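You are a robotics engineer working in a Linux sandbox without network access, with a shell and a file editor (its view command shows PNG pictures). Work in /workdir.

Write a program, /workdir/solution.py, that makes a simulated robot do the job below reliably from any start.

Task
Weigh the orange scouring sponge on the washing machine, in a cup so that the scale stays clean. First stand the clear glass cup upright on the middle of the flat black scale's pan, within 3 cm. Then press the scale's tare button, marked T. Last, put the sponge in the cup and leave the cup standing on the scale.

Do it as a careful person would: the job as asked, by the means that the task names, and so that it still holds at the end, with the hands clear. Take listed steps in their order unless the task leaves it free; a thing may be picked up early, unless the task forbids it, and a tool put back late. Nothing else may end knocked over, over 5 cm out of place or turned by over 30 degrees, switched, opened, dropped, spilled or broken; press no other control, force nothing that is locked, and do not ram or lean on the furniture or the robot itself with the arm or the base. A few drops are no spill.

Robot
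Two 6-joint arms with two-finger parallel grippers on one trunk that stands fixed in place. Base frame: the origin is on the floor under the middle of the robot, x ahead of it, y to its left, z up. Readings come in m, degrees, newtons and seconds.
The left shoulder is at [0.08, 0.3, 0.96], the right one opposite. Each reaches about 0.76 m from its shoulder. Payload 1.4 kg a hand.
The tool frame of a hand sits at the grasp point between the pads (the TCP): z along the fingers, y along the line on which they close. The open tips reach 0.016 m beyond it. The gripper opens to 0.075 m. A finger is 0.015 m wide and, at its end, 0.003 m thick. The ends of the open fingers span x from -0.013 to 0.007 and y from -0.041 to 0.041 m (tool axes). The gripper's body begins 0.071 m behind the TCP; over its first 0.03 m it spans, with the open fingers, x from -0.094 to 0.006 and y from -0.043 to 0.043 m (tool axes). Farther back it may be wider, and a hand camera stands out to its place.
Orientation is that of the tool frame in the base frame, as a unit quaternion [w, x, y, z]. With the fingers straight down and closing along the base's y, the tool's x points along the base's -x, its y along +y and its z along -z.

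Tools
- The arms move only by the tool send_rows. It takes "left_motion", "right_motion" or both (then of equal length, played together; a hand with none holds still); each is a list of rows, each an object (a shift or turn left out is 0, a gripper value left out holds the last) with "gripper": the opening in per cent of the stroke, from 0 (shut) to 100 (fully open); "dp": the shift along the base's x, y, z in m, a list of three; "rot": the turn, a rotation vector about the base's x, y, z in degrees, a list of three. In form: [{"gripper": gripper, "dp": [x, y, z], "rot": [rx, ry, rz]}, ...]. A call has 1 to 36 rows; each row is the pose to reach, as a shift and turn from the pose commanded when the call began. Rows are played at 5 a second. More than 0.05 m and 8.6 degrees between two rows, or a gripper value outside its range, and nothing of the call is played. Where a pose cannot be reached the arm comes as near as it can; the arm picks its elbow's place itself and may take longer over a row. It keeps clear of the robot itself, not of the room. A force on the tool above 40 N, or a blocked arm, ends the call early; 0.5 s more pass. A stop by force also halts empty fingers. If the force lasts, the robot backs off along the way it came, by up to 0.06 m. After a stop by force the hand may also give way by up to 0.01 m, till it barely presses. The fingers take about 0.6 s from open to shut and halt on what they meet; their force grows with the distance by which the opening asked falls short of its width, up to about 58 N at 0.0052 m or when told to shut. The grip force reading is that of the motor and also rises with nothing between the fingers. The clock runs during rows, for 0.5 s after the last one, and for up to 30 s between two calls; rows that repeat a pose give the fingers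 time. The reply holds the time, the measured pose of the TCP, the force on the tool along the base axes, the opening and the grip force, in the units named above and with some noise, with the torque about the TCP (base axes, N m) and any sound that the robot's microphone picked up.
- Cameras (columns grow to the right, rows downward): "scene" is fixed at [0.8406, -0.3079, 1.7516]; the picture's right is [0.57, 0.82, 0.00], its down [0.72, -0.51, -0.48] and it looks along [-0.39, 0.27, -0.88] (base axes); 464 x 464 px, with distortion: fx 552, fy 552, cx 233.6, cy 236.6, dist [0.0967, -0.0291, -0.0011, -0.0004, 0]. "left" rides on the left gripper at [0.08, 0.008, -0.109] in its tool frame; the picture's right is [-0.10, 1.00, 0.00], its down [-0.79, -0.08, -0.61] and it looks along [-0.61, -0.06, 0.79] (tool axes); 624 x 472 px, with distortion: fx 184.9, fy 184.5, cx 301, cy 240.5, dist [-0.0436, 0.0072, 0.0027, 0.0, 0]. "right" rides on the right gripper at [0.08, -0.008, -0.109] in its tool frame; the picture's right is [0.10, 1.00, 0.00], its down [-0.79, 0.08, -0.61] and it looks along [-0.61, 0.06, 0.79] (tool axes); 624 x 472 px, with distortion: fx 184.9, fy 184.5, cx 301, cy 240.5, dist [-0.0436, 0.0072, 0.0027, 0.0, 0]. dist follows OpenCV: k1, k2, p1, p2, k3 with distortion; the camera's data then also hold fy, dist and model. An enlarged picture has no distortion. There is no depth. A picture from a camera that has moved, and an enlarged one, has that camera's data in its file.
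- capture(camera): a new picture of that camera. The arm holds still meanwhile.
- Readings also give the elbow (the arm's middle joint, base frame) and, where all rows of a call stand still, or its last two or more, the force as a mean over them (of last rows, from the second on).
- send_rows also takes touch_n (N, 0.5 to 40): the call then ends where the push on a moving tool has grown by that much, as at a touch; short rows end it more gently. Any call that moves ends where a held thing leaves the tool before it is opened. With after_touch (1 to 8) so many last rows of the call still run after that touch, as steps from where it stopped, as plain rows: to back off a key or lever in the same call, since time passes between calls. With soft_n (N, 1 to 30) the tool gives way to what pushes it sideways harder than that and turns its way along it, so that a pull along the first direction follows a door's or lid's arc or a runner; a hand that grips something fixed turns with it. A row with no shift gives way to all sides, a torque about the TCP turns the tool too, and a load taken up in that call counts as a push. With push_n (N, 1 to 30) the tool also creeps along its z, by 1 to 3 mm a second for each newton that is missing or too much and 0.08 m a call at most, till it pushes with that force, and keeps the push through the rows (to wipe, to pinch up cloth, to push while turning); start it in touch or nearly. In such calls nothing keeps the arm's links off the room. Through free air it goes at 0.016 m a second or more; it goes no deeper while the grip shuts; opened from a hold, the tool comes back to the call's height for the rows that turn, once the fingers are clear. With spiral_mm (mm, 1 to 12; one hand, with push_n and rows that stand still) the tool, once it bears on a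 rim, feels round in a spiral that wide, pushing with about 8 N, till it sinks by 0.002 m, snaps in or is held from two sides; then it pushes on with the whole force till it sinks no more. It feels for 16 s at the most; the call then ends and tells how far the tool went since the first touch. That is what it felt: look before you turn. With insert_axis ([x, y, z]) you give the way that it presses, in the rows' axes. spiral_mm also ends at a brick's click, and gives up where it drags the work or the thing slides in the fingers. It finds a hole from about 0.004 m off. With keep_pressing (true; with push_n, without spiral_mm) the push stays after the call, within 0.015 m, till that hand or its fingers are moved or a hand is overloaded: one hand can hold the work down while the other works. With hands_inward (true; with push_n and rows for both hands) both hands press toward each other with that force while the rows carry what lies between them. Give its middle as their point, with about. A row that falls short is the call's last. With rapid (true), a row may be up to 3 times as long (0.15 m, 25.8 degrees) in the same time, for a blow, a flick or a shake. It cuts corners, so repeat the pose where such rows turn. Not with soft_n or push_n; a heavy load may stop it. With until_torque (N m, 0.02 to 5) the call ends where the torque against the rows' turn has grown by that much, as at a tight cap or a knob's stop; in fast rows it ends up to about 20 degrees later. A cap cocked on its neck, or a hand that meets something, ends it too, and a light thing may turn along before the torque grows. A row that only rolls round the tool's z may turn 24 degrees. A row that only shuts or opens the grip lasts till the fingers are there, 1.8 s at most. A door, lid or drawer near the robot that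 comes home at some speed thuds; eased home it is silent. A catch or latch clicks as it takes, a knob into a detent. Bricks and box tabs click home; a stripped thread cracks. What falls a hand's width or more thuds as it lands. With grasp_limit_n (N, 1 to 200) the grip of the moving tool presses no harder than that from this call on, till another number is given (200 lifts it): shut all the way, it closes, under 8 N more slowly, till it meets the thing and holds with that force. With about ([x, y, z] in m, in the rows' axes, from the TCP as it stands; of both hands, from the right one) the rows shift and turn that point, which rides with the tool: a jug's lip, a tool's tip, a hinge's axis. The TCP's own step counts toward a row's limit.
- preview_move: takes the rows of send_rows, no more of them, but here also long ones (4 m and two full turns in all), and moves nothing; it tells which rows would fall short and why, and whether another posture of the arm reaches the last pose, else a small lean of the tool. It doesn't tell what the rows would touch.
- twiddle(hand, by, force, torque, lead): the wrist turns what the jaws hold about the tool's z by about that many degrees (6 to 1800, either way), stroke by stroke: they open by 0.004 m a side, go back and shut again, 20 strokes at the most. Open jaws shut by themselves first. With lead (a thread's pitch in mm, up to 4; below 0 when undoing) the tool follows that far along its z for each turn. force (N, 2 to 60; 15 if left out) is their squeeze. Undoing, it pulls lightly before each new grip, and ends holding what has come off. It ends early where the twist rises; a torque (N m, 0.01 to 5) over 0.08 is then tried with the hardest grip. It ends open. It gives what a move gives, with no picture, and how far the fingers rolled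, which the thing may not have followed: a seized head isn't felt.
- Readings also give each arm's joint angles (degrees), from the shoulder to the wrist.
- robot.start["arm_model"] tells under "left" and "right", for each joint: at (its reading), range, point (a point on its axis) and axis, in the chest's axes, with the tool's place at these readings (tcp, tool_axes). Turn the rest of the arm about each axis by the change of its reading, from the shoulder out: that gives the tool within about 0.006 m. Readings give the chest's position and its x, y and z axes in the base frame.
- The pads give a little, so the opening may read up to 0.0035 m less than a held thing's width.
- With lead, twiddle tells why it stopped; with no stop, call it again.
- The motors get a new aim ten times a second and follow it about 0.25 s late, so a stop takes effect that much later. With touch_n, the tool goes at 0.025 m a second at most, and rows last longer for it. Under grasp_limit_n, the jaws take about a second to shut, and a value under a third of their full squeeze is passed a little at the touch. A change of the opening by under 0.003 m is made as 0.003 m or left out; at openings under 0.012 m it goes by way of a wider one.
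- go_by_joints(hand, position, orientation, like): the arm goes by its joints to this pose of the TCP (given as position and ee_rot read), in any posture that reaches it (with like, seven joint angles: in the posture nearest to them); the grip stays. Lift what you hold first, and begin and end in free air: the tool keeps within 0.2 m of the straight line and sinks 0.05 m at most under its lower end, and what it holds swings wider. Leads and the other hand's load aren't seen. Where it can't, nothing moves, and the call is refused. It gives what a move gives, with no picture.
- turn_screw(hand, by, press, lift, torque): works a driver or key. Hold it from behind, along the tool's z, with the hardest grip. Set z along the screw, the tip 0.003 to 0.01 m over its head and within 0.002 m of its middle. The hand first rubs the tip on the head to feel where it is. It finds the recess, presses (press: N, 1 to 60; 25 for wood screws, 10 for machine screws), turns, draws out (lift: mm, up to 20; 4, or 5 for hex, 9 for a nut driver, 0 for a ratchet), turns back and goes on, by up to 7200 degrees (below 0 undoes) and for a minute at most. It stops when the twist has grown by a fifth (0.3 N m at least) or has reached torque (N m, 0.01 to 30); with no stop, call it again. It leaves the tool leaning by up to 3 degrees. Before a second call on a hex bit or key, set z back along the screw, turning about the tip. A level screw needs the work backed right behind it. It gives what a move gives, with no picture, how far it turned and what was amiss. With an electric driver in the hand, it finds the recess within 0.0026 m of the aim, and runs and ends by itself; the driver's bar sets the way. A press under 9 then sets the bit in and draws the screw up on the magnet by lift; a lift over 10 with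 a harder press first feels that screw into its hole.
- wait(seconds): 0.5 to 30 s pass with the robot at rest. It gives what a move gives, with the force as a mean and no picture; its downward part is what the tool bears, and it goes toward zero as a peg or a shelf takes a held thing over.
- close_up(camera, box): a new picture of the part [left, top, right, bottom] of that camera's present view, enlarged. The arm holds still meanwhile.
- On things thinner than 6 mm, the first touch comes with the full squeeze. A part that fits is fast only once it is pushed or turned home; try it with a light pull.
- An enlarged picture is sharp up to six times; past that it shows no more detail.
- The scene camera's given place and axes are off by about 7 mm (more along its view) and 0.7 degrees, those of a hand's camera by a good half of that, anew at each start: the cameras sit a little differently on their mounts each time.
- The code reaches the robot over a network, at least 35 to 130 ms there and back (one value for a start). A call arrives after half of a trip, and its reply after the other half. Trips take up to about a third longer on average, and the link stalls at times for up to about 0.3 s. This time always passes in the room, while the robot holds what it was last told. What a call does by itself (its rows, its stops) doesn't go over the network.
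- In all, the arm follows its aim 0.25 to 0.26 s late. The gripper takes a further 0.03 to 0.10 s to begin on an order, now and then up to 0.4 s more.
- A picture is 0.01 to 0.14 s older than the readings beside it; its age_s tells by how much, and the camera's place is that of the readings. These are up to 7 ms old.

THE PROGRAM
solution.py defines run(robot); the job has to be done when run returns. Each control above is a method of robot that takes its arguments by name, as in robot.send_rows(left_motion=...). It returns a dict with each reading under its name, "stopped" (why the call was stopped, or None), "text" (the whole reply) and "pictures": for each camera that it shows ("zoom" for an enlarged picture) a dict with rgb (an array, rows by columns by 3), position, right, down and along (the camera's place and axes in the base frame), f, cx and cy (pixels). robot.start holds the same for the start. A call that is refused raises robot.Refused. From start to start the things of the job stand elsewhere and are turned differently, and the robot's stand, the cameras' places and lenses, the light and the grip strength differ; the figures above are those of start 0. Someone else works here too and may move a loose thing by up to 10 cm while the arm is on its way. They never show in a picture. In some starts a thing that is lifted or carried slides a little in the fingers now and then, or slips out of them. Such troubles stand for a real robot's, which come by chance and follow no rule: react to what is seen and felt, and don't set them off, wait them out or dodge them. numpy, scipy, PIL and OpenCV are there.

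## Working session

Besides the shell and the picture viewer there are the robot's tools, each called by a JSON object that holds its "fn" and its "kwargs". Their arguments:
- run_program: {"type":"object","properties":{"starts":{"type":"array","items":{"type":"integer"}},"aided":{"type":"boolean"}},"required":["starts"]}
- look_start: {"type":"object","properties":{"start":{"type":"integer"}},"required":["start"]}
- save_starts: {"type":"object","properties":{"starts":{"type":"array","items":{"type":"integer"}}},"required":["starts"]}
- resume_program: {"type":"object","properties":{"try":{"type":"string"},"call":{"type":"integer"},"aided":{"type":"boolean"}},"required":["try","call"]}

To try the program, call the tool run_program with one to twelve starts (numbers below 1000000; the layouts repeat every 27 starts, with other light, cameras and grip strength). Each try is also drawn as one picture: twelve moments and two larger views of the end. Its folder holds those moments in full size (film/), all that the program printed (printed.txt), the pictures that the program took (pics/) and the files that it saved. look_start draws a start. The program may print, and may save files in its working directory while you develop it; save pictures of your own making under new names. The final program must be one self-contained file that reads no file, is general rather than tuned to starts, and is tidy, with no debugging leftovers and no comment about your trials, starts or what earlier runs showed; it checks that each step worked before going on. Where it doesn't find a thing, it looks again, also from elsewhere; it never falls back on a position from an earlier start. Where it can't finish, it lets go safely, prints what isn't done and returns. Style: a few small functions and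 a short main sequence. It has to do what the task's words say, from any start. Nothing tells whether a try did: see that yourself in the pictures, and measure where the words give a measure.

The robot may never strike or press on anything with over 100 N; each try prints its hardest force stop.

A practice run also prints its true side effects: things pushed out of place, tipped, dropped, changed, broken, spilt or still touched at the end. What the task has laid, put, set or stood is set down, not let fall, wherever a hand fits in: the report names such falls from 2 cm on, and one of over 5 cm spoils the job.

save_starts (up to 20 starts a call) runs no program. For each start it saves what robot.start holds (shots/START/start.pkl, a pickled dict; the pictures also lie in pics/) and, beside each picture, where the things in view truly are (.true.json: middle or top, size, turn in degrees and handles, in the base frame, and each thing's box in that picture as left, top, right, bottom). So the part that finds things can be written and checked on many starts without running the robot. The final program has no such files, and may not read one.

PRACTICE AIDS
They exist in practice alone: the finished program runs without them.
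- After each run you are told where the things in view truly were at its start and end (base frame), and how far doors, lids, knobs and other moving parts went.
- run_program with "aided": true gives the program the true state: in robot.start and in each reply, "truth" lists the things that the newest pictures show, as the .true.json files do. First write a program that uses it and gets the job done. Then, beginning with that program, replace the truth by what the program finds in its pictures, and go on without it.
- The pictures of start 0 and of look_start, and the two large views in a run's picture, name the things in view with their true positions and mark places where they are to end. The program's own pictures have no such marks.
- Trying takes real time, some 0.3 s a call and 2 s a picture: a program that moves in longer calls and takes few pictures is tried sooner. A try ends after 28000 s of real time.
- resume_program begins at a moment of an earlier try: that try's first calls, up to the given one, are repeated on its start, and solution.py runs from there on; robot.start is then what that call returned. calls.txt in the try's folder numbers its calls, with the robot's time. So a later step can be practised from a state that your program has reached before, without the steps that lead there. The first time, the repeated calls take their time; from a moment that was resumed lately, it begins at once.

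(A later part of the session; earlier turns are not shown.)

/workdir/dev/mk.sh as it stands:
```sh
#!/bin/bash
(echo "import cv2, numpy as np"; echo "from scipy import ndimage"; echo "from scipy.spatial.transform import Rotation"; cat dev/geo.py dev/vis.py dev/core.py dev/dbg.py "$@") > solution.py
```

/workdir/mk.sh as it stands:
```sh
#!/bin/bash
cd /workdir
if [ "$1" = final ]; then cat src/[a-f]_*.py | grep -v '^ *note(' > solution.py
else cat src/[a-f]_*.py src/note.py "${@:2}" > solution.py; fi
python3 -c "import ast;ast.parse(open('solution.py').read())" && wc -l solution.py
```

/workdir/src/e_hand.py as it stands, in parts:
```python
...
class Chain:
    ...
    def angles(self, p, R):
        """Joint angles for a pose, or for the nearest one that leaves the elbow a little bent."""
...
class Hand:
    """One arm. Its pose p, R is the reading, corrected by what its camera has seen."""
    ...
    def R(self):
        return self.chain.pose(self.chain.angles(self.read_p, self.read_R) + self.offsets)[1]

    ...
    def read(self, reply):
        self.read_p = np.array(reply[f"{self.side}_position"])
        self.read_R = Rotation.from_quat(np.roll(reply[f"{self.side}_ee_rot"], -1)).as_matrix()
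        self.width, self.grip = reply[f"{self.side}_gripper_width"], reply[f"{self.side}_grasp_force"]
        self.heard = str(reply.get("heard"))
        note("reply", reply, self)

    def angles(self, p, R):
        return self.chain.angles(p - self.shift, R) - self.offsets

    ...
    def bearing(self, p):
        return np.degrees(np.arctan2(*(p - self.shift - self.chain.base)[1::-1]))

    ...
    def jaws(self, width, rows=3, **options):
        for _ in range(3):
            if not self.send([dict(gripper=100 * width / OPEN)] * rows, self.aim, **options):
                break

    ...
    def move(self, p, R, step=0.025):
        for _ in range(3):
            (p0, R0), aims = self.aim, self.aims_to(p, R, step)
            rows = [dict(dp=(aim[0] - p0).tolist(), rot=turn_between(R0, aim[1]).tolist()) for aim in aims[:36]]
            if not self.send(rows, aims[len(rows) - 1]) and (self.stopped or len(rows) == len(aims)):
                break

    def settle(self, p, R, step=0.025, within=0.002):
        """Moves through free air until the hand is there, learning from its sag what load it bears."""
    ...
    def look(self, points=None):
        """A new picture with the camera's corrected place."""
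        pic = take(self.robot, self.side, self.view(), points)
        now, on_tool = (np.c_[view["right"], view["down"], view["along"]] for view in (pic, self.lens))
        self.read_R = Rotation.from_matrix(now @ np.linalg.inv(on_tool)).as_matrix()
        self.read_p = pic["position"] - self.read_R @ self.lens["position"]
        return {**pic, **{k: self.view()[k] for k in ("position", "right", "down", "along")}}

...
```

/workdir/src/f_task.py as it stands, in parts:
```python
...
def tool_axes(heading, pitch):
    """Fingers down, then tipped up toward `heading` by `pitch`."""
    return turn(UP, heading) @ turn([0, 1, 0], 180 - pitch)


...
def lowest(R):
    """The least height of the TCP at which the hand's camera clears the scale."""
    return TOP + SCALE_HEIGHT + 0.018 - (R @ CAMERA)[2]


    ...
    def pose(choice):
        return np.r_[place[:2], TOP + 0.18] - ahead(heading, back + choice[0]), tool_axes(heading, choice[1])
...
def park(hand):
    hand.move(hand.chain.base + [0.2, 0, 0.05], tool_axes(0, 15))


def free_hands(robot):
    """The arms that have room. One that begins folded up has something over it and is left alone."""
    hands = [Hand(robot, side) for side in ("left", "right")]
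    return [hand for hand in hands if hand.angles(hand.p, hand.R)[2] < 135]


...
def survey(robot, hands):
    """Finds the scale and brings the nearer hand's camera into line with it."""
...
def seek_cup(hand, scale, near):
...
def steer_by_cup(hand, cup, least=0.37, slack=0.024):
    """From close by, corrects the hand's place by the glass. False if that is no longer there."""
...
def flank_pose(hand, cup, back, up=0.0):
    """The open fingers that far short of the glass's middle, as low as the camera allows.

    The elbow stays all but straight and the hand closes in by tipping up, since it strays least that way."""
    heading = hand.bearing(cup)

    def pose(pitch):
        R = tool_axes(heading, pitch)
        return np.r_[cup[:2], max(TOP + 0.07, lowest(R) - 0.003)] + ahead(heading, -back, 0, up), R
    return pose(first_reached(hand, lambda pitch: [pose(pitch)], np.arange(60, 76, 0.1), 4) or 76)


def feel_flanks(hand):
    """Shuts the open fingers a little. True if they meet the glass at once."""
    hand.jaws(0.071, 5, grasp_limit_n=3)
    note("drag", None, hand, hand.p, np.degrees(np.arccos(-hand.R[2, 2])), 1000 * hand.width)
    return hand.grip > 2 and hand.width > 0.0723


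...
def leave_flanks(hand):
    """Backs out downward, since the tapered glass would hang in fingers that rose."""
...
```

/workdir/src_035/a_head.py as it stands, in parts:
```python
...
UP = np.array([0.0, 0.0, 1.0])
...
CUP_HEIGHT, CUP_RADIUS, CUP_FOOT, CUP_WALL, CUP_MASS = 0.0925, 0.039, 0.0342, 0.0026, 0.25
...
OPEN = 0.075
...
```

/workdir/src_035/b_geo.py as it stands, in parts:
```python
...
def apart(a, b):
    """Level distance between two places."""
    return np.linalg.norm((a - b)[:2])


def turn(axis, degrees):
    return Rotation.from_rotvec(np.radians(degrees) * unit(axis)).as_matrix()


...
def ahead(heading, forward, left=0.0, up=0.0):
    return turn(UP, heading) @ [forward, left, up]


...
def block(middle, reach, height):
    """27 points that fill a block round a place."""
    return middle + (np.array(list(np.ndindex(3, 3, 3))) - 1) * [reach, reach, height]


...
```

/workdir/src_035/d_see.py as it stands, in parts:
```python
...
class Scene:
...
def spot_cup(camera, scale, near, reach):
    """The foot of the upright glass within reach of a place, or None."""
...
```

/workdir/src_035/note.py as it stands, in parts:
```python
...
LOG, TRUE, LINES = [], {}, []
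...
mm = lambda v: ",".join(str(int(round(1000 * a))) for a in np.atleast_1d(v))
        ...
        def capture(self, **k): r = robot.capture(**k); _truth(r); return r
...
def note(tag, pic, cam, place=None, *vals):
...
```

{"fn": "run_program", "kwargs": {"starts": [10,37], "aided": true}}

```text
start 10: the program ran to its end; ended at 813 s after 549 calls; force stops 0; side effects: none; picture: runs/037_start10/film.png
truly, at the start (base frame, m): tumbler middle [0.584, 0.273, 0.896], turned 127.0 degrees; kitchen scale pan top [0.528, 0.12, 0.868], turned -90.0 degrees; kitchen scale tare button middle [0.424, 0.065, 0.869], slid to -0.0 (shut 0.0, open 0.002); scouring sponge middle [0.534, -0.027, 0.884]; tumbler top [0.584, 0.273, 0.862], turned 127.0 degrees; detergent drawer middle [0.407, 0.303, 0.767], slid to -0.0 (shut 0.0, open 0.13); washing machine start button middle [0.353, -0.145, 0.776], slid to -0.0 (shut 0.0, open 0.004); washing machine programme dial middle [0.349, 0.105, 0.768], turned to 0.0 degrees (shut 0.0, open 300.0); hand soap bottle middle [0.58, -0.128, 0.922], turned -90.0 degrees; kitchen scale middle [0.51, 0.12, 0.859], turned -90.0 degrees; hand soap pump middle [0.58, -0.146, 1.025], slid to -0.0 (shut 0.0, open 0.013); soap basket middle [0.535, -0.028, 0.88], turned -78.0 degrees; washing powder box middle [0.667, -0.122, 0.956], turned -90.0 degrees
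truly, at the end (base frame, m): tumbler middle [0.589, 0.277, 0.896], turned 127.0 degrees; kitchen scale pan top [0.527, 0.119, 0.868], turned -89.0 degrees; kitchen scale tare button middle [0.424, 0.063, 0.869], slid to -0.0 (shut 0.0, open 0.002); scouring sponge middle [0.534, -0.027, 0.884]; tumbler top [0.589, 0.277, 0.862], turned 127.0 degrees; detergent drawer middle [0.407, 0.303, 0.767], slid to -0.0 (shut 0.0, open 0.13); washing machine programme dial middle [0.349, 0.105, 0.768], turned to 0.0 degrees (shut 0.0, open 300.0); kitchen scale middle [0.51, 0.119, 0.859], turned -89.0 degrees; washing machine start button middle [0.353, -0.145, 0.776], slid to -0.0 (shut 0.0, open 0.004); hand soap pump middle [0.58, -0.146, 1.025], slid to -0.0 (shut 0.0, open 0.013); hand soap bottle middle [0.58, -0.128, 0.922], turned -90.0 degrees; soap basket middle [0.535, -0.028, 0.88], turned -78.0 degrees
truly, parts that move: kitchen scale tare button slides from 0 (shut) to 2 (open) mm: -0 at the start, -0 to -0 on the way, -0 at the end; detergent drawer slides from 0 (shut) to 130 (open) mm: -0 at the start, -0 to -0 on the way, -0 at the end; washing machine start button slides from 0 (shut) to 4 (open) mm: -0 at the start, -0 to -0 on the way, -0 at the end; washing machine programme dial turns from 0 (shut) to 300 (open) degrees: 0 at the start, 0 to 0 on the way, 0 at the end; hand soap pump slides from 0 (shut) to 13 (open) mm: -0 at the start, -0 to -0 on the way, -0 at the end
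Not done: the glass does not stand on the middle of the pan

start 37: the program ran to its end; ended at 337 s after 223 calls; force stops 0; side effects: none; picture: runs/037_start37/film.png
truly, at the start (base frame, m): tumbler middle [0.584, 0.273, 0.896], turned 127.0 degrees; kitchen scale pan top [0.528, 0.12, 0.868], turned -90.0 degrees; kitchen scale tare button middle [0.424, 0.065, 0.869], slid to -0.0 (shut 0.0, open 0.002); scouring sponge middle [0.534, -0.027, 0.884]; tumbler top [0.584, 0.273, 0.862], turned 127.0 degrees; detergent drawer middle [0.407, 0.303, 0.767], slid to -0.0 (shut 0.0, open 0.13); washing machine start button middle [0.353, -0.145, 0.776], slid to -0.0 (shut 0.0, open 0.004); washing machine programme dial middle [0.349, 0.105, 0.768], turned to 0.0 degrees (shut 0.0, open 300.0); hand soap bottle middle [0.58, -0.128, 0.922], turned -90.0 degrees; kitchen scale middle [0.51, 0.12, 0.859], turned -90.0 degrees; hand soap pump middle [0.58, -0.146, 1.025], slid to -0.0 (shut 0.0, open 0.013); soap basket middle [0.535, -0.028, 0.88], turned -78.0 degrees; washing powder box middle [0.667, -0.122, 0.956], turned -90.0 degrees
truly, at the end (base frame, m): tumbler middle [0.537, 0.128, 0.914], turned 82.0 degrees; kitchen scale pan top [0.528, 0.12, 0.868], turned -90.0 degrees; kitchen scale tare button middle [0.424, 0.065, 0.869], slid to -0.0 (shut 0.0, open 0.002); scouring sponge middle [0.536, 0.129, 0.923]; tumbler top [0.537, 0.128, 0.88], turned 82.0 degrees; detergent drawer middle [0.407, 0.303, 0.767], slid to -0.0 (shut 0.0, open 0.13); washing machine programme dial middle [0.349, 0.105, 0.768], turned to 0.0 degrees (shut 0.0, open 300.0); kitchen scale middle [0.51, 0.12, 0.859], turned -90.0 degrees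; washing machine start button middle [0.353, -0.145, 0.776], slid to -0.0 (shut 0.0, open 0.004); hand soap pump middle [0.58, -0.146, 1.025], slid to -0.0 (shut 0.0, open 0.013); hand soap bottle middle [0.58, -0.128, 0.923], turned -90.0 degrees; soap basket middle [0.535, -0.028, 0.88], turned -78.0 degrees; washing powder box middle [0.667, -0.122, 0.956], turned -90.0 degrees
truly, parts that move: kitchen scale tare button slides from 0 (shut) to 2 (open) mm: -0 at the start, -0 to 1.4 on the way, -0 at the end; detergent drawer slides from 0 (shut) to 130 (open) mm: -0 at the start, -0 to -0 on the way, -0 at the end; washing machine start button slides from 0 (shut) to 4 (open) mm: -0 at the start, -0 to -0 on the way, -0 at the end; washing machine programme dial turns from 0 (shut) to 300 (open) degrees: 0 at the start, 0 to 0 on the way, 0 at the end; hand soap pump slides from 0 (shut) to 13 (open) mm: -0 at the start, -0 to -0 on the way, -0 at the end; washing machine door turns from 0 (shut) to 92 (open) degrees: -0 at the start, -0 to -0 on the way, -0 at the end
Done: the sponge is in the glass on the tared scale.
```

```bash
cd /workdir && python3 dev/sum.py 037
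```

```text
start10 cups c.47 c.43 c.47 drag drag [left71] drag2 drag c.11 cups c.47 c.45 c.47 c.46 drag drag drag drag c.47 c.44 c.45 c.44 drag drag drag drag drag drag drag drag drag drag drag drag drag drag drag drag drag drag drag drag drag drag drag drag drag drag drag drag drag drag drag drag drag drag drag drag drag drag drag drag drag drag drag drag drag drag drag drag
start37 cups c.45 c.44 c.43 c.45 c.43 drag drag drag drag c.2 drag c.17 cups c.39 c.41 drag drag2 drag rim62w12 [left0] c.21 cups rim66w10 carry L.53 c.23 c.47 rim58w7 carry c.46 [click] press fill0.0/0.0 sgrip i(2,-1,10) fill0.16/0.14 t(3,-1,12) [left19] t(17,-3,31) t(11,-3,31) t(9,-1,3)T3 fill0.32/0.0
```

```bash
cd /workdir; grep -n "drag\|!\|^cup" runs/037_start10/notes.txt | head -60 | cut -c1-150
```

```text
4:cups S 0.5 0.47 0.45
5:cup S 0.56 152.0 at 574,285,851 err -10,12,1 tilt 0
7:cup H 0.65 152.0 at 571,285,853 err -13,12,3 tilt 0
8:cup H 0.55 152.0 at 567,286,858 err -17,13,8 tilt 0
9:cup H 0.63 152.0 at 567,286,858 err -17,13,8 tilt 0
10:cup H 0.51 152.0 at 570,286,853 err -14,13,3 tilt 0
11:cup H 0.58 152.0 at 571,285,853 err -13,12,3 tilt 0
12:cup H 0.47 152.0 at 577,295,857 err -7,22,7 tilt 0
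13:cup H 0.43 152.0 at 575,289,856 err -9,16,6 tilt 0
14:cup H 0.47 152.0 at 563,280,852 err -21,7,2 tilt 0
15:cup H 0.48 152.0 at 563,280,851 err -21,7,1 tilt 0
16:drag H 75.52 71.0 off 0,0,0 w 71 g 0.5 F [-3. -4. -1.] L -13
17:drag H 75.65 72.5 off 0,0,0 w 72 g 2.7 F [-2. -2.  0.] L -13
18:   ! 54.0 stopped in row 3 (right hand): the held thing left the tool; the comma None w 71
19:drag2 H off -90,-29,81 w 71 g 0.0 F [ 3.  4. -1.] L -13
20:drag H 70.76 72.2 off 0,0,0 w 72 g 0.1 F [ 0.  0. -0.] L -13
22:cup H 0.11 152.0 at 494,292,850 err -91,18,0 tilt 0
23:cups H 0.52 0.49 0.2
24:cup H 0.64 152.0 at 574,287,851 err -11,13,1 tilt 0
25:cup H 0.6 152.0 at 570,288,855 err -15,14,5 tilt 0
26:cup H 0.62 152.0 at 570,288,855 err -15,14,5 tilt 0
27:cup H 0.51 152.0 at 571,286,853 err -14,12,3 tilt 0
28:cup H 0.56 152.0 at 571,285,853 err -14,11,3 tilt 0
29:cup H 0.47 152.0 at 581,296,856 err -4,22,6 tilt 0
30:cup H 0.45 152.0 at 581,296,856 err -4,22,6 tilt 0
31:cup H 0.47 152.0 at 573,287,853 err -12,13,3 tilt 0
32:cup H 0.46 152.0 at 573,287,852 err -12,13,2 tilt 0
33:drag H 75.97 72.2 off 0,0,0 w 72 g 0.1 F [ 4.  5. -0.] L -29
34:drag H 76.45 72.2 off 0,0,0 w 72 g 0.1 F [-0. -1.  1.] L -29
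35:drag H 76.13 72.2 off 0,0,0 w 72 g 0.1 F [5. 4. 0.] L -29
36:drag H 70.82 72.2 off 0,0,0 w 72 g 0.0 F [-4. -4. -1.] L -29
38:cup H 0.64 152.0 at 574,287,851 err -11,13,1 tilt 0
39:cup H 0.64 152.0 at 571,288,855 err -14,14,5 tilt 0
40:cup H 0.65 152.0 at 571,288,856 err -14,14,6 tilt 0
41:cup H 0.51 152.0 at 571,287,854 err -14,13,4 tilt 0
42:cup H 0.56 152.0 at 570,287,853 err -15,13,3 tilt 0
43:cup H 0.47 152.0 at 581,297,857 err -4,23,7 tilt 0
44:cup H 0.44 152.0 at 582,296,857 err -3,22,7 tilt 0
45:cup H 0.45 152.0 at 575,290,852 err -10,16,2 tilt 0
46:cup H 0.44 152.0 at 576,290,852 err -9,16,2 tilt 0
47:drag H 76.16 71.0 off 0,0,0 w 71 g 0.0 F [-3. -2.  0.] L -25
48:drag H 76.18 72.2 off 0,0,0 w 72 g 0.0 F [ 4.  4. -0.] L -25
49:drag H 75.93 71.0 off 0,0,0 w 71 g 0.0 F [1. 1. 0.] L -25
50:drag H 71.65 72.2 off 0,0,0 w 72 g 0.6 F [8. 8. 1.] L -25
52:cup H 0.65 152.0 at 575,288,852 err -12,11,2 tilt 0
53:cup H 0.6 152.0 at 572,292,855 err -15,15,5 tilt 0
54:cup H 0.62 152.0 at 570,290,857 err -17,13,7 tilt 0
55:cup H 0.49 152.0 at 574,289,853 err -13,12,3 tilt 0
56:cup H 0.56 152.0 at 574,289,853 err -13,12,3 tilt 0
57:cup H 0.49 152.0 at 573,289,854 err -14,12,4 tilt 0
58:cup H 0.52 152.0 at 574,289,853 err -13,12,3 tilt 0
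59:cup H 0.5 152.0 at 575,288,853 err -12,11,3 tilt 0
60:cup H 0.49 152.0 at 575,288,852 err -12,11,2 tilt 0
61:drag H 76.35 72.2 off 0,0,0 w 72 g 0.1 F [-0. -1.  0.] L -28
62:drag H 76.41 72.2 off 0,0,0 w 72 g 0.0 F [-1. -1.  1.] L -28
63:drag H 76.52 71.0 off 0,0,0 w 71 g 0.1 F [-2. -2.  0.] L -28
64:drag H 71.72 72.2 off 0,0,0 w 72 g 0.1 F [-1. -2.  0.] L -28
66:cup H 0.66 152.0 at 578,291,851 err -9,14,1 tilt 0
67:cup H 0.62 152.0 at 570,291,856 err -17,14,6 tilt 0
68:cup H 0.63 152.0 at 570,291,857 err -17,14,7 tilt 0
```

```bash
cd /workdir && grep -n "drag\|!\|^cup\|rim\|lift\|carry\|down" runs/037_start37/notes.txt | head -70 | cut -c1-130
```

```text
4:cups S 0.54 0.51 0.42
5:cup S 0.58 152.0 at 578,275,843 err -6,2,-7 tilt 0
7:cup H 0.61 152.0 at 574,268,854 err -10,-5,4 tilt 0
8:cup H 0.54 152.0 at 570,268,858 err -14,-5,8 tilt 0
9:cup H 0.59 152.0 at 570,268,858 err -14,-5,8 tilt 0
10:cup H 0.45 152.0 at 574,271,854 err -10,-2,4 tilt 0
11:cup H 0.53 152.0 at 575,270,854 err -9,-3,4 tilt 0
12:cup H 0.44 152.0 at 579,274,859 err -5,1,9 tilt 0
13:cup H 0.43 152.0 at 579,275,859 err -5,2,9 tilt 0
14:cup H 0.45 152.0 at 571,270,855 err -14,-3,5 tilt 0
15:cup H 0.43 152.0 at 571,270,855 err -14,-3,5 tilt 0
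16:drag H 76.35 71.1 off 0,0,0 w 71 g 0.3 F [-2. -3.  0.] L -14
17:drag H 76.62 72.2 off 0,0,0 w 72 g 0.0 F [ 4.  4. -1.] L -14
18:drag H 76.29 70.6 off 0,0,0 w 71 g 0.0 F [-1. -3.  0.] L -14
19:drag H 71.2 70.6 off 0,0,0 w 71 g 0.1 F [2. 1. 0.] L -14
21:cup H 0.62 152.0 at 580,274,854 err -9,-6,4 tilt 0
22:cup H 0.2 152.0 at 579,312,868 err 86,36,18 tilt 0
23:drag H 66.33 71.5 off 0,0,0 w 72 g 0.0 F [3. 2. 0.] L 25
25:cup H 0.17 152.0 at 568,273,847 err 75,-3,-3 tilt 0
26:cups H 0.53 0.22 0.16
27:cup H 0.66 152.0 at 484,272,853 err -9,-4,3 tilt 0
28:cup H 0.53 152.0 at 482,274,854 err -11,-2,4 tilt 0
29:cup H 0.58 152.0 at 483,274,854 err -10,-2,4 tilt 0
30:cup H 0.39 152.0 at 483,273,854 err -10,-3,4 tilt 0
31:cup H 0.41 152.0 at 484,272,853 err -9,-4,3 tilt 0
32:cup H 0.52 152.0 at 484,272,854 err -9,-4,4 tilt 0
33:cup H 0.54 152.0 at 484,272,854 err -9,-4,4 tilt 0
34:cup H 0.54 152.0 at 484,272,853 err -9,-4,3 tilt 0
35:cup H 0.55 152.0 at 484,272,853 err -9,-4,3 tilt 0
36:drag H 60.11 74.3 off 0,0,0 w 74 g 5.3 F [-0.  0. -0.] L -9
37:drag2 H off -66,-22,65 w 74 g 4.5 F [-2. -5. -2.] L -9
38:drag H 54.62 72.0 off 0,0,0 w 72 g 0.1 F [ 0. -0. -1.] L -9
40:cup H 0.65 152.0 at 435,270,853 err -9,-3,3 tilt 0
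41:cup H 0.53 152.0 at 435,273,852 err -9,0,2 tilt 0
42:cup H 0.59 152.0 at 435,273,852 err -9,0,2 tilt 0
43:rim H 62.0 off -1,1,0 w 12 g 40.0 F [ 0. -0.  0.] L 41
44:   ! 157.4 stopped in row 4 (right hand): the held thing left the tool; the comma None w 0
45:lift H off 5,7,27 w 0 g 18.4 F [0. 0. 0.] L 303
47:cup H 0.21 152.0 at 445,260,856 err -23,-8,6 tilt 0
48:cups H 0.52 0.51 0.23
49:cup H 0.64 152.0 at 460,267,851 err -8,-1,1 tilt 0
50:cup H 0.6 152.0 at 460,265,853 err -8,-3,3 tilt 0
51:cup H 0.62 152.0 at 460,267,851 err -8,-1,1 tilt 0
52:rim H 66.0 off 0,2,4 w 10 g 58.9 F [4. 5. 1.] L 0
53:lift H off 0,0,0 w 8 g 47.2 F [ 5.  4. -1.] L 250
54:carry H off 1,0,1 w 7 g 46.9 F [ 0.  2. -2.] L 273
56:cup H 0.23 152.0 at 514,94,894 err -30,-32,13 tilt 11
57:down H off 4,1,15 w 7 g 47.3 F [-2. -2. -1.] L 273
58:down H off 4,1,14 w 7 g 47.0 F [ 2.  1. -1.] L 0
60:cup H 0.47 152.0 at 548,134,873 err -18,-12,5 tilt 0
61:cup H 0.62 152.0 at 554,141,872 err -12,-5,4 tilt 0
62:cup H 0.62 152.0 at 554,142,872 err -12,-4,4 tilt 0
63:rim H 58.0 off 0,2,4 w 7 g 43.3 F [2. 1. 2.] L 1
64:lift H off -2,0,4 w 7 g 41.1 F [-2.  1. -3.] L 250
65:carry H off 0,-2,-3 w 7 g 53.3 F [ 1.  1. -3.] L 272
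67:cup H 0.46 152.0 at 532,115,876 err -10,-11,5 tilt 4
68:down H off 4,2,8 w 7 g 52.4 F [10.  7.  0.] L 272
69:down H off 3,2,6 w 7 g 52.4 F [7. 5. 3.] L 0
71:cup H 0.68 152.0 at 525,121,870 err -10,-6,2 tilt 0
73:   ! 241.0 None click w 0
76:cup H 0.68 152.0 at 524,121,871 err -11,-6,3 tilt 0
82:sdown H 42.0 -72.87 off 1,-1,1 w 57 g 0.1 F [7. 2. 2.] L 17 | sp-tcp 15,-10,19 bk 535,-28,880 -78.0
84:slift H | sp-tcp 16,-15,23 bk 535,-28,880 -78.0
85:cup H 0.65 76.0 at 525,124,869 err -10,-3,1 tilt 0
86:cup H 0.69 75.0 at 525,124,869 err -10,-3,1 tilt 0
91:cup H 0.6 152.0 at 525,122,870 err -10,-5,2 tilt 0
93:cup H 0.55 112.0 at 523,124,870 err -12,-3,2 tilt 0
94:cup H 0.54 107.0 at 523,124,870 err -12,-3,2 tilt 0
96:   ! 315.5 stopped in row 2 (right hand): the held thing left the tool; the comma None w 19
101:cup H 0.66 152.0 at 526,122,870 err -11,-6,2 tilt 0
```

```bash
cd /workdir && python3 - <<'E'
p='src/f_task.py'; s=open(p).read()
def rep(a,b):
    global s
    assert s.count(a)==1,(a,s.count(a)); s=s.replace(a,b)
rep("np.arange(60, 76, 0.1), 4) or 76)","np.arange(60, 80, 0.1), 4) or 80)")
rep('''np.degrees(np.arccos(-hand.R[2, 2])), 1000 * hand.width)''','''np.degrees(np.arccos(-hand.R[2, 2])), 1000 * hand.width, 1000 * hand.p[2], 1000 * apart(hand.p, hand.chain.base), 1000 * hand.shift[2])''')
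open(p,'w').write(s)
E
bash mk.sh dbg
```

```text
993 solution.py
```

{"fn": "run_program", "kwargs": {"starts": [10,64,91], "aided": true}}

```text
start 10: the program ran to its end; ended at 878 s after 589 calls; force stops 0; side effects: none; picture: runs/038_start10/film.png
truly, at the start (base frame, m): tumbler middle [0.584, 0.273, 0.896], turned 127.0 degrees; kitchen scale pan top [0.528, 0.12, 0.868], turned -90.0 degrees; kitchen scale tare button middle [0.424, 0.065, 0.869], slid to -0.0 (shut 0.0, open 0.002); scouring sponge middle [0.534, -0.027, 0.884]; tumbler top [0.584, 0.273, 0.862], turned 127.0 degrees; detergent drawer middle [0.407, 0.303, 0.767], slid to -0.0 (shut 0.0, open 0.13); washing machine start button middle [0.353, -0.145, 0.776], slid to -0.0 (shut 0.0, open 0.004); washing machine programme dial middle [0.349, 0.105, 0.768], turned to 0.0 degrees (shut 0.0, open 300.0); hand soap bottle middle [0.58, -0.128, 0.922], turned -90.0 degrees; kitchen scale middle [0.51, 0.12, 0.859], turned -90.0 degrees; hand soap pump middle [0.58, -0.146, 1.025], slid to -0.0 (shut 0.0, open 0.013); soap basket middle [0.535, -0.028, 0.88], turned -78.0 degrees; washing powder box middle [0.667, -0.122, 0.956], turned -90.0 degrees
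truly, at the end (base frame, m): tumbler middle [0.589, 0.293, 0.896], turned 123.0 degrees; kitchen scale pan top [0.527, 0.119, 0.868], turned -89.0 degrees; kitchen scale tare button middle [0.424, 0.062, 0.869], slid to -0.0 (shut 0.0, open 0.002); scouring sponge middle [0.534, -0.027, 0.884]; tumbler top [0.589, 0.293, 0.862], turned 123.0 degrees; detergent drawer middle [0.407, 0.303, 0.767], slid to -0.0 (shut 0.0, open 0.13); washing machine programme dial middle [0.349, 0.105, 0.768], turned to 0.0 degrees (shut 0.0, open 300.0); kitchen scale middle [0.509, 0.118, 0.859], turned -89.0 degrees; washing machine start button middle [0.353, -0.145, 0.776], slid to -0.0 (shut 0.0, open 0.004); hand soap pump middle [0.58, -0.146, 1.025], slid to -0.0 (shut 0.0, open 0.013); hand soap bottle middle [0.58, -0.128, 0.922], turned -90.0 degrees; soap basket middle [0.535, -0.028, 0.88], turned -78.0 degrees; washing powder box middle [0.667, -0.122, 0.956], turned -90.0 degrees
truly, parts that move: kitchen scale tare button slides from 0 (shut) to 2 (open) mm: -0 at the start, -0 to -0 on the way, -0 at the end; detergent drawer slides from 0 (shut) to 130 (open) mm: -0 at the start, -0 to -0 on the way, -0 at the end; washing machine start button slides from 0 (shut) to 4 (open) mm: -0 at the start, -0 to -0 on the way, -0 at the end; washing machine programme dial turns from 0 (shut) to 300 (open) degrees: 0 at the start, 0 to 0 on the way, 0 at the end; hand soap pump slides from 0 (shut) to 13 (open) mm: -0 at the start, -0 to -0 on the way, -0 at the end
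Not done: the glass does not stand on the middle of the pan

start 64: the program ran to its end; ended at 756 s after 527 calls; force stops 0; side effects: none; picture: runs/038_start64/film.png
truly, at the start (base frame, m): tumbler middle [0.584, 0.273, 0.896], turned 127.0 degrees; kitchen scale pan top [0.528, 0.12, 0.868], turned -90.0 degrees; kitchen scale tare button middle [0.424, 0.065, 0.869], slid to -0.0 (shut 0.0, open 0.002); scouring sponge middle [0.534, -0.027, 0.884]; tumbler top [0.584, 0.273, 0.862], turned 127.0 degrees; detergent drawer middle [0.407, 0.303, 0.767], slid to -0.0 (shut 0.0, open 0.13); washing machine start button middle [0.353, -0.145, 0.776], slid to -0.0 (shut 0.0, open 0.004); washing machine programme dial middle [0.349, 0.105, 0.768], turned to 0.0 degrees (shut 0.0, open 300.0); hand soap bottle middle [0.58, -0.128, 0.922], turned -90.0 degrees; kitchen scale middle [0.51, 0.12, 0.859], turned -90.0 degrees; hand soap pump middle [0.58, -0.146, 1.025], slid to -0.0 (shut 0.0, open 0.013); soap basket middle [0.535, -0.028, 0.88], turned -78.0 degrees; washing powder box middle [0.667, -0.122, 0.956], turned -90.0 degrees
truly, at the end (base frame, m): tumbler middle [0.59, 0.285, 0.896], turned 125.0 degrees; kitchen scale pan top [0.527, 0.119, 0.868], turned -89.0 degrees; kitchen scale tare button middle [0.424, 0.063, 0.869], slid to -0.0 (shut 0.0, open 0.002); scouring sponge middle [0.534, -0.027, 0.884]; tumbler top [0.59, 0.285, 0.862], turned 125.0 degrees; detergent drawer middle [0.407, 0.303, 0.767], slid to -0.0 (shut 0.0, open 0.13); washing machine programme dial middle [0.349, 0.105, 0.768], turned to 0.0 degrees (shut 0.0, open 300.0); kitchen scale middle [0.509, 0.119, 0.859], turned -89.0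 degrees; washing machine start button middle [0.353, -0.145, 0.776], slid to -0.0 (shut 0.0, open 0.004); hand soap pump middle [0.58, -0.146, 1.025], slid to -0.0 (shut 0.0, open 0.013); hand soap bottle middle [0.58, -0.128, 0.922], turned -90.0 degrees; soap basket middle [0.535, -0.028, 0.88], turned -78.0 degrees; washing powder box middle [0.667, -0.122, 0.956], turned -90.0 degrees
truly, parts that move: kitchen scale tare button slides from 0 (shut) to 2 (open) mm: -0 at the start, -0 to -0 on the way, -0 at the end; detergent drawer slides from 0 (shut) to 130 (open) mm: -0 at the start, -0 to -0 on the way, -0 at the end; washing machine start button slides from 0 (shut) to 4 (open) mm: -0 at the start, -0 to -0 on the way, -0 at the end; washing machine programme dial turns from 0 (shut) to 300 (open) degrees: 0 at the start, 0 to 0 on the way, 0 at the end; hand soap pump slides from 0 (shut) to 13 (open) mm: -0 at the start, -0 to -0 on the way, -0 at the end
Not done: the glass does not stand on the middle of the pan

start 91: the program ran to its end; ended at 833 s after 548 calls; force stops 0; side effects: none; picture: runs/038_start91/film.png
truly, at the start (base frame, m): tumbler middle [0.584, 0.273, 0.896], turned 127.0 degrees; kitchen scale pan top [0.528, 0.12, 0.868], turned -90.0 degrees; kitchen scale tare button middle [0.424, 0.065, 0.869], slid to -0.0 (shut 0.0, open 0.002); scouring sponge middle [0.534, -0.027, 0.884]; tumbler top [0.584, 0.273, 0.862], turned 127.0 degrees; detergent drawer middle [0.407, 0.303, 0.767], slid to -0.0 (shut 0.0, open 0.13); washing machine start button middle [0.353, -0.145, 0.776], slid to -0.0 (shut 0.0, open 0.004); washing machine programme dial middle [0.349, 0.105, 0.768], turned to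 0.0 degrees (shut 0.0, open 300.0); hand soap bottle middle [0.58, -0.128, 0.922], turned -90.0 degrees; kitchen scale middle [0.51, 0.12, 0.859], turned -90.0 degrees; hand soap pump middle [0.58, -0.146, 1.025], slid to -0.0 (shut 0.0, open 0.013); soap basket middle [0.535, -0.028, 0.88], turned -78.0 degrees; washing powder box middle [0.667, -0.122, 0.956], turned -90.0 degrees
truly, at the end (base frame, m): tumbler middle [0.586, 0.295, 0.896], turned 123.0 degrees; kitchen scale pan top [0.528, 0.119, 0.868], turned -90.0 degrees; kitchen scale tare button middle [0.424, 0.063, 0.869], slid to -0.0 (shut 0.0, open 0.002); scouring sponge middle [0.534, -0.027, 0.884]; tumbler top [0.586, 0.295, 0.862], turned 123.0 degrees; detergent drawer middle [0.407, 0.303, 0.767], slid to -0.0 (shut 0.0, open 0.13); washing machine programme dial middle [0.349, 0.105, 0.768], turned to 0.0 degrees (shut 0.0, open 300.0); kitchen scale middle [0.51, 0.119, 0.859], turned -90.0 degrees; washing machine start button middle [0.353, -0.145, 0.776], slid to -0.0 (shut 0.0, open 0.004); hand soap pump middle [0.58, -0.146, 1.025], slid to -0.0 (shut 0.0, open 0.013); hand soap bottle middle [0.58, -0.128, 0.922], turned -90.0 degrees; soap basket middle [0.535, -0.028, 0.88], turned -78.0 degrees
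truly, parts that move: kitchen scale tare button slides from 0 (shut) to 2 (open) mm: -0 at the start, -0 to -0 on the way, -0 at the end; detergent drawer slides from 0 (shut) to 130 (open) mm: -0 at the start, -0 to -0 on the way, -0 at the end; washing machine start button slides from 0 (shut) to 4 (open) mm: -0 at the start, -0 to -0 on the way, -0 at the end; washing machine programme dial turns from 0 (shut) to 300 (open) degrees: 0 at the start, 0 to 0 on the way, 0 at the end; hand soap pump slides from 0 (shut) to 13 (open) mm: -0 at the start, -0 to -0 on the way, -0 at the end
Not done: the glass does not stand on the middle of the pan
```

```bash
cd /workdir && python3 dev/sum.py 038; for s in 10 64 91; do grep "drag" runs/038_start$s/notes.txt | head -12 | cut -c1-110; echo; done
```

```text
start10 cups c.45 c.44 drag drag drag drag drag drag drag drag drag drag drag drag drag drag drag drag drag drag drag drag drag drag drag drag drag drag drag drag drag drag drag drag drag drag drag drag drag drag drag drag drag drag drag drag drag drag drag drag drag drag drag drag drag drag drag drag
start64 cups c.47 c.43 c.41 c.44 drag drag drag drag c.44 c.45 c.42 c.47 c.46 drag drag drag drag c.44 c.44 c.42 c.45 drag drag drag drag c.44 c.47 c.44 c.42 c.45 c.47 drag drag drag drag c.44 c.44 c.42 c.46 c.46 drag drag drag drag c.45 c.43 c.42 c.43 c.46 drag drag drag drag c.45 c.43 c.42 c.41 c.41 drag drag drag drag c.44 c.45 c.43 c.45 c.46 drag drag drag drag c.44 c.46 c.46 c.45 drag drag drag drag c.45 c.43 c.42 c.44 c.44 drag drag drag drag c.46 c.45 c.45 c.45 drag drag drag drag c.45 c.44 c.43 c.42 c.41 drag drag drag drag c.45 c.45 c.45 c.47 c.45 drag drag drag drag c.46 c.43 c.42 c.42 c.42 drag drag drag drag
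start91 cups c.46 c.46 drag drag drag drag c.47 drag drag drag drag c.46 c.43 c.45 c.44 drag drag drag drag c.46 c.45 c.44 c.44 drag drag drag drag c.46 c.44 c.45 c.44 drag drag drag drag c.46 c.45 c.45 c.44 drag drag drag drag c.47 c.45 c.46 c.43 drag drag drag drag c.47 drag drag drag drag c.45 c.46 c.44 c.43 drag drag drag drag c.47 c.45 c.43 c.43 drag drag drag drag c.46 drag drag drag drag c.44 c.43 c.43 drag drag drag drag c.47 c.43 c.43 c.45 drag drag drag drag c.47 c.43 c.47 drag drag drag drag
drag H 80.1 69.0 951.02 752.95 -6.46 off 0,0,0 w 69 g 0.1 F [ 4.  2. -0.] L -5
drag H 80.23 72.2 951.78 753.07 -6.46 off 0,0,0 w 72 g 0.0 F [-2. -2.  0.] L -5
drag H 80.31 72.2 947.19 753.54 -6.46 off 0,0,0 w 72 g 0.0 F [3. 3. 0.] L -5
drag H 75.17 72.2 937.26 736.03 -6.46 off 0,0,0 w 72 g 0.0 F [0. 0. 0.] L -5
drag H 80.2 71.0 945.97 755.67 -8.66 off 0,0,0 w 71 g 0.1 F [-2. -2. -0.] L 4
drag H 80.68 71.0 952.42 755.77 -8.66 off 0,0,0 w 71 g 0.0 F [0. 1. 1.] L 4
drag H 80.6 72.2 952.14 755.75 -8.66 off 0,0,0 w 72 g 0.0 F [-2. -2.  1.] L 4
drag H 76.05 72.2 937.04 740.22 -8.66 off 0,0,0 w 72 g 0.1 F [ 0. -1. -1.] L 4
drag H 80.91 72.2 954.14 753.58 -7.12 off 0,0,0 w 72 g 0.0 F [ 2.  3. -1.] L -5
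drag H 80.22 72.2 948.5 752.97 -7.12 off 0,0,0 w 72 g 0.6 F [-2. -3.  1.] L -5
drag H 80.4 72.2 949.72 753.1 -7.12 off 0,0,0 w 72 g 0.1 F [1. 2. 0.] L -5
drag H 75.64 72.2 933.43 737.69 -7.12 off 0,0,0 w 72 g 0.2 F [-4. -2. -1.] L -5

drag H 80.54 71.0 949.02 741.01 -5.45 off 0,0,0 w 71 g 0.2 F [4. 5. 0.] L 14
drag H 80.86 72.0 954.75 741.17 -5.45 off 0,0,0 w 72 g 0.1 F [-2. -3.  1.] L 14
drag H 80.63 69.0 955.41 740.52 -5.45 off 0,0,0 w 69 g 0.1 F [ 0. -1.  0.] L 14
drag H 75.98 72.0 935.27 725.74 -5.45 off 0,0,0 w 72 g 0.0 F [-2. -3. -1.] L 14
drag H 80.43 72.0 947.69 742.69 -6.89 off 0,0,0 w 72 g 0.1 F [ 0.  1. -0.] L -1
drag H 80.63 71.0 948.0 743.38 -6.89 off 0,0,0 w 71 g 0.4 F [ 2.  3. -1.] L -1
drag H 80.55 72.0 952.85 742.44 -6.89 off 0,0,0 w 72 g 0.0 F [-2. -2.  2.] L -1
drag H 75.61 72.0 933.89 726.08 -6.89 off 0,0,0 w 72 g 0.1 F [-1.  0.  0.] L -1
drag H 80.27 72.0 951.72 742.73 -4.63 off 0,0,0 w 72 g 0.1 F [-2. -4. -0.] L -8
drag H 80.24 69.6 950.42 743.09 -4.63 off 0,0,0 w 70 g 0.0 F [-7. -8.  0.] L -8
drag H 80.97 72.0 950.49 744.03 -4.63 off 0,0,0 w 72 g 0.0 F [3. 3. 1.] L -8
drag H 75.58 71.0 934.25 726.99 -4.63 off 0,0,0 w 71 g 0.0 F [-2. -2. -0.] L -8

drag H 80.76 72.0 954.48 750.11 -5.58 off 0,0,0 w 72 g 0.0 F [ 1. -0.  1.] L 0
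drag H 80.8 71.0 955.16 750.14 -5.58 off 0,0,0 w 71 g 0.0 F [-2. -2.  1.] L 0
drag H 80.84 71.0 952.68 750.63 -5.58 off 0,0,0 w 71 g 0.0 F [1. 0. 0.] L 0
drag H 76.48 72.0 939.09 735.14 -5.58 off 0,0,0 w 72 g 0.0 F [-3. -3. -1.] L 0
drag H 79.95 71.0 950.66 755.48 -5.61 off 0,0,0 w 71 g 0.0 F [-2. -3.  1.] L -35
drag H 79.8 71.0 946.16 755.87 -5.61 off 0,0,0 w 71 g 0.6 F [ 0. -1. -0.] L -35
drag H 80.14 72.0 947.09 756.18 -5.61 off 0,0,0 w 72 g 0.1 F [2. 1. 1.] L -35
drag H 75.15 72.0 933.75 739.57 -5.61 off 0,0,0 w 72 g 0.1 F [-1. -2.  1.] L -35
drag H 81.26 71.0 948.63 744.51 -9.83 off 0,0,0 w 71 g 0.0 F [ 2.  2. -1.] L 11
drag H 80.75 71.0 952.78 742.79 -9.83 off 0,0,0 w 71 g 0.1 F [-1. -1.  0.] L 11
drag H 80.02 71.0 945.45 742.08 -9.83 off 0,0,0 w 71 g 0.1 F [-1. -1. -0.] L 11
drag H 75.63 71.0 934.67 726.09 -9.83 off 0,0,0 w 71 g 0.0 F [ 0. -2. -0.] L 11
```

```bash
cd /workdir && sed -i 's/np.arange(60, 80, 0.1), 4) or 80)/np.arange(60, 76, 0.1), 4) or 76)/' src/f_task.py && cat > dev/e17.py <<'E'

def _run(robot):
    hand = Hand(robot, "left")
    def go(j1, j2, j3, slope):
        q = np.array([j1, j2, j3, slope - j2 - j3, 0, 0.0])
        hand.move(*hand.chain.pose(q), step=0.012)
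        got = hand.angles(hand.p, hand.R)
        print(np.round(q[:4]), "miss", np.round(got - q, 1)[:4], "p", mm(hand.p), "elbow", hand.last["left_elbow"], (hand.stopped or "")[:40])
        return abs(got - q)[:3].max() < 3.5
    go(-3, -44, 155, 100)
    for j2 in range(-38, 25, 6):
        if not go(np.interp(j2, [-14, 10], [-3, -25]), j2, np.interp(j2, [-6, 24], [155, 125]), 100):
            break
    robot.capture(camera="scene")
E
bash mk.sh dbg dev/e17.py
```

```text
1007 solution.py
```

{"fn": "run_program", "kwargs": {"starts": [10], "aided": true}}

```text
start 10: the program ran to its end; ended at 7 s after 5 calls; force stops 1, the hardest at 40 N; side effects: none; picture: runs/039_start10/film.png
truly, at the start (base frame, m): tumbler middle [0.584, 0.273, 0.896], turned 127.0 degrees; kitchen scale pan top [0.528, 0.12, 0.868], turned -90.0 degrees; kitchen scale tare button middle [0.424, 0.065, 0.869], slid to -0.0 (shut 0.0, open 0.002); scouring sponge middle [0.534, -0.027, 0.884]; tumbler top [0.584, 0.273, 0.862], turned 127.0 degrees; detergent drawer middle [0.407, 0.303, 0.767], slid to -0.0 (shut 0.0, open 0.13); washing machine start button middle [0.353, -0.145, 0.776], slid to -0.0 (shut 0.0, open 0.004); washing machine programme dial middle [0.349, 0.105, 0.768], turned to 0.0 degrees (shut 0.0, open 300.0); hand soap bottle middle [0.58, -0.128, 0.922], turned -90.0 degrees; kitchen scale middle [0.51, 0.12, 0.859], turned -90.0 degrees; hand soap pump middle [0.58, -0.146, 1.025], slid to -0.0 (shut 0.0, open 0.013); soap basket middle [0.535, -0.028, 0.88], turned -78.0 degrees; washing powder box middle [0.667, -0.122, 0.956], turned -90.0 degrees
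truly, at the end (base frame, m): tumbler middle [0.584, 0.273, 0.896], turned 127.0 degrees; kitchen scale pan top [0.528, 0.12, 0.868], turned -90.0 degrees; kitchen scale tare button middle [0.424, 0.065, 0.869], slid to -0.0 (shut 0.0, open 0.002); scouring sponge middle [0.534, -0.027, 0.884]; tumbler top [0.584, 0.273, 0.862], turned 127.0 degrees; detergent drawer middle [0.407, 0.303, 0.767], slid to -0.0 (shut 0.0, open 0.13); washing machine start button middle [0.353, -0.145, 0.776], slid to -0.0 (shut 0.0, open 0.004); kitchen scale middle [0.51, 0.12, 0.859], turned -90.0 degrees; hand soap bottle middle [0.58, -0.128, 0.922], turned -90.0 degrees; washing machine programme dial middle [0.349, 0.105, 0.768], turned to 0.0 degrees (shut 0.0, open 300.0); hand soap pump middle [0.58, -0.146, 1.025], slid to -0.0 (shut 0.0, open 0.013); soap basket middle [0.535, -0.028, 0.88], turned -78.0 degrees; washing powder box middle [0.667, -0.122, 0.956], turned -90.0 degrees
truly, parts that move: kitchen scale tare button slides from 0 (shut) to 2 (open) mm: -0 at the start, -0 to -0 on the way, -0 at the end; detergent drawer slides from 0 (shut) to 130 (open) mm: -0 at the start, -0 to -0 on the way, -0 at the end; washing machine start button slides from 0 (shut) to 4 (open) mm: -0 at the start, -0 to -0 on the way, -0 at the end; washing machine programme dial turns from 0 (shut) to 300 (open) degrees: 0 at the start, 0 to 0 on the way, 0 at the end; hand soap pump slides from 0 (shut) to 13 (open) mm: -0 at the start, -0 to -0 on the way, -0 at the end
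[ -3. -44. 155. -11.] miss [ 0.1  0.7 -0.3 -0.3] p 362,284,975 elbow [-0.1009, 0.3081, 1.1518] 
[ -3. -38. 155. -17.] miss [-0.   0.9  0.5 -0.4] p 370,284,962 elbow [-0.0792, 0.3079, 1.1708] 
[ -3. -32. 155. -23.] miss [ 0.7 -2.8  0.7 -0.1] p 378,287,971 elbow [-0.0699, 0.3048, 1.177] 
[ -3. -26. 155. -29.] miss [ 1.2 -8.7  0.8  1.1] p 383,290,990 elbow [-0.0699, 0.3039, 1.1768] stopped in row 4 (left hand): the force
```

```bash
cd /workdir && grep -h "^drag " runs/035_start26/notes.txt runs/034_start18/notes.txt runs/034_start0/notes.txt | cut -c1-70 | head -20; cat > dev/e18.py <<'E'

def _run(robot):
    hands = free_hands(robot)
    for hand in hands:
        park(hand)
    hand, scale = survey(robot, hands)
    cup = seek_cup(hand, scale, spot_cup(Scene(robot), scale, scale[0], 0.33))
    hand.jaws(OPEN)
    for back, up, least, slack in ((0.07, 0.065, 0.47, 0.024), (0.055, 0.02, 0.4, 0.015), (0.042, 0, 0.37, 0.012), (0.033, 0, 0.37, 0.009)):
        hand.settle(*flank_pose(hand, cup, back, up), step=0.012, within=0.003)
        ok = steer_by_cup(hand, cup, least, slack)
        print("steer", back, ok, "pitch", round(np.degrees(np.arccos(-hand.R[2, 2])), 1), "cup-p", mm(cup - hand.p), "r", mm(apart(cup, hand.p)), "shift", mm(hand.shift), "off", np.round(hand.offsets, 1))
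        if not ok: return
    heading = hand.bearing(cup)
    for pitch, dz in ((75, -0.004), (76, -0.005), (77, -0.006), (78, -0.007)):
        R = tool_axes(heading, pitch)
        p = np.r_[cup[:2], lowest(R) + dz] + ahead(heading, -0.012)
        hand.settle(p, R, step=0.002)
        hand.jaws(0.071, 5, grasp_limit_n=3)
        note("x", hand.look(block(cup + CUP_HEIGHT * UP, 0.05, 0.03)), hand, None)
        print(pitch, "got", round(np.degrees(np.arccos(-hand.R[2, 2])), 1), "z", mm(hand.p[2]), "want", mm(p[2]), "r", mm(apart(cup, hand.p)), "side", mm((turn(UP, -heading) @ (cup - hand.p))[1]), "w", hand.width, "g", hand.grip, "q", np.round(hand.angles(hand.p, hand.R)), "cup", TRUE["tumbler"]["centre"])
        if hand.width > 0.0737 and hand.grip > 2: break
        hand.jaws(OPEN)
    leave_flanks(hand)
E
bash mk.sh dbg dev/e18.py
```

```text
drag H 55.73 72.0 off 0,0,0 w 72 g 0.1 F [-3. -1. -1.] L -22
drag H 76.06 74.4 off 0,0,0 w 74 g 6.1 F [-5. -1.  0.] L 27
drag H 71.41 72.0 off 0,0,0 w 72 g 0.0 F [-3. -1. -0.] L 27
drag H 62.53 72.0 off 0,0,0 w 72 g 0.1 F [2. 0. 0.] L 19
drag H 64.2 73.1 off 0,0,0 w 73 g 5.7 F [ 2.  0. -0.] L 19
drag H 60.46 73.1 off 0,0,0 w 73 g 5.3 F [-3. -2.  1.] L 19
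drag H 58.42 73.1 off 0,0,0 w 73 g 5.3 F [-3. -2. -0.] L 19
drag H 56.29 73.1 off 0,0,0 w 73 g 5.0 F [ 1.  1. -0.] L 19
drag H 62.51 70.3 off 0,0,0 w 70 g 2.4 F [ 1. -0. -1.] L 35
drag H 60.07 73.9 off 0,0,0 w 74 g 5.9 F [-1.  0.  1.] L -10
drag H 52.57 72.0 off 0,0,0 w 72 g 0.0 F [0. 0. 1.] L -10
drag H 67.94 74.3 off 0,0,0 w 74 g 6.4 F [-5. -2. -0.] L -9
drag H 60.42 72.0 off 0,0,0 w 72 g 0.1 F [3. 1. 0.] L -9
1017 solution.py
```

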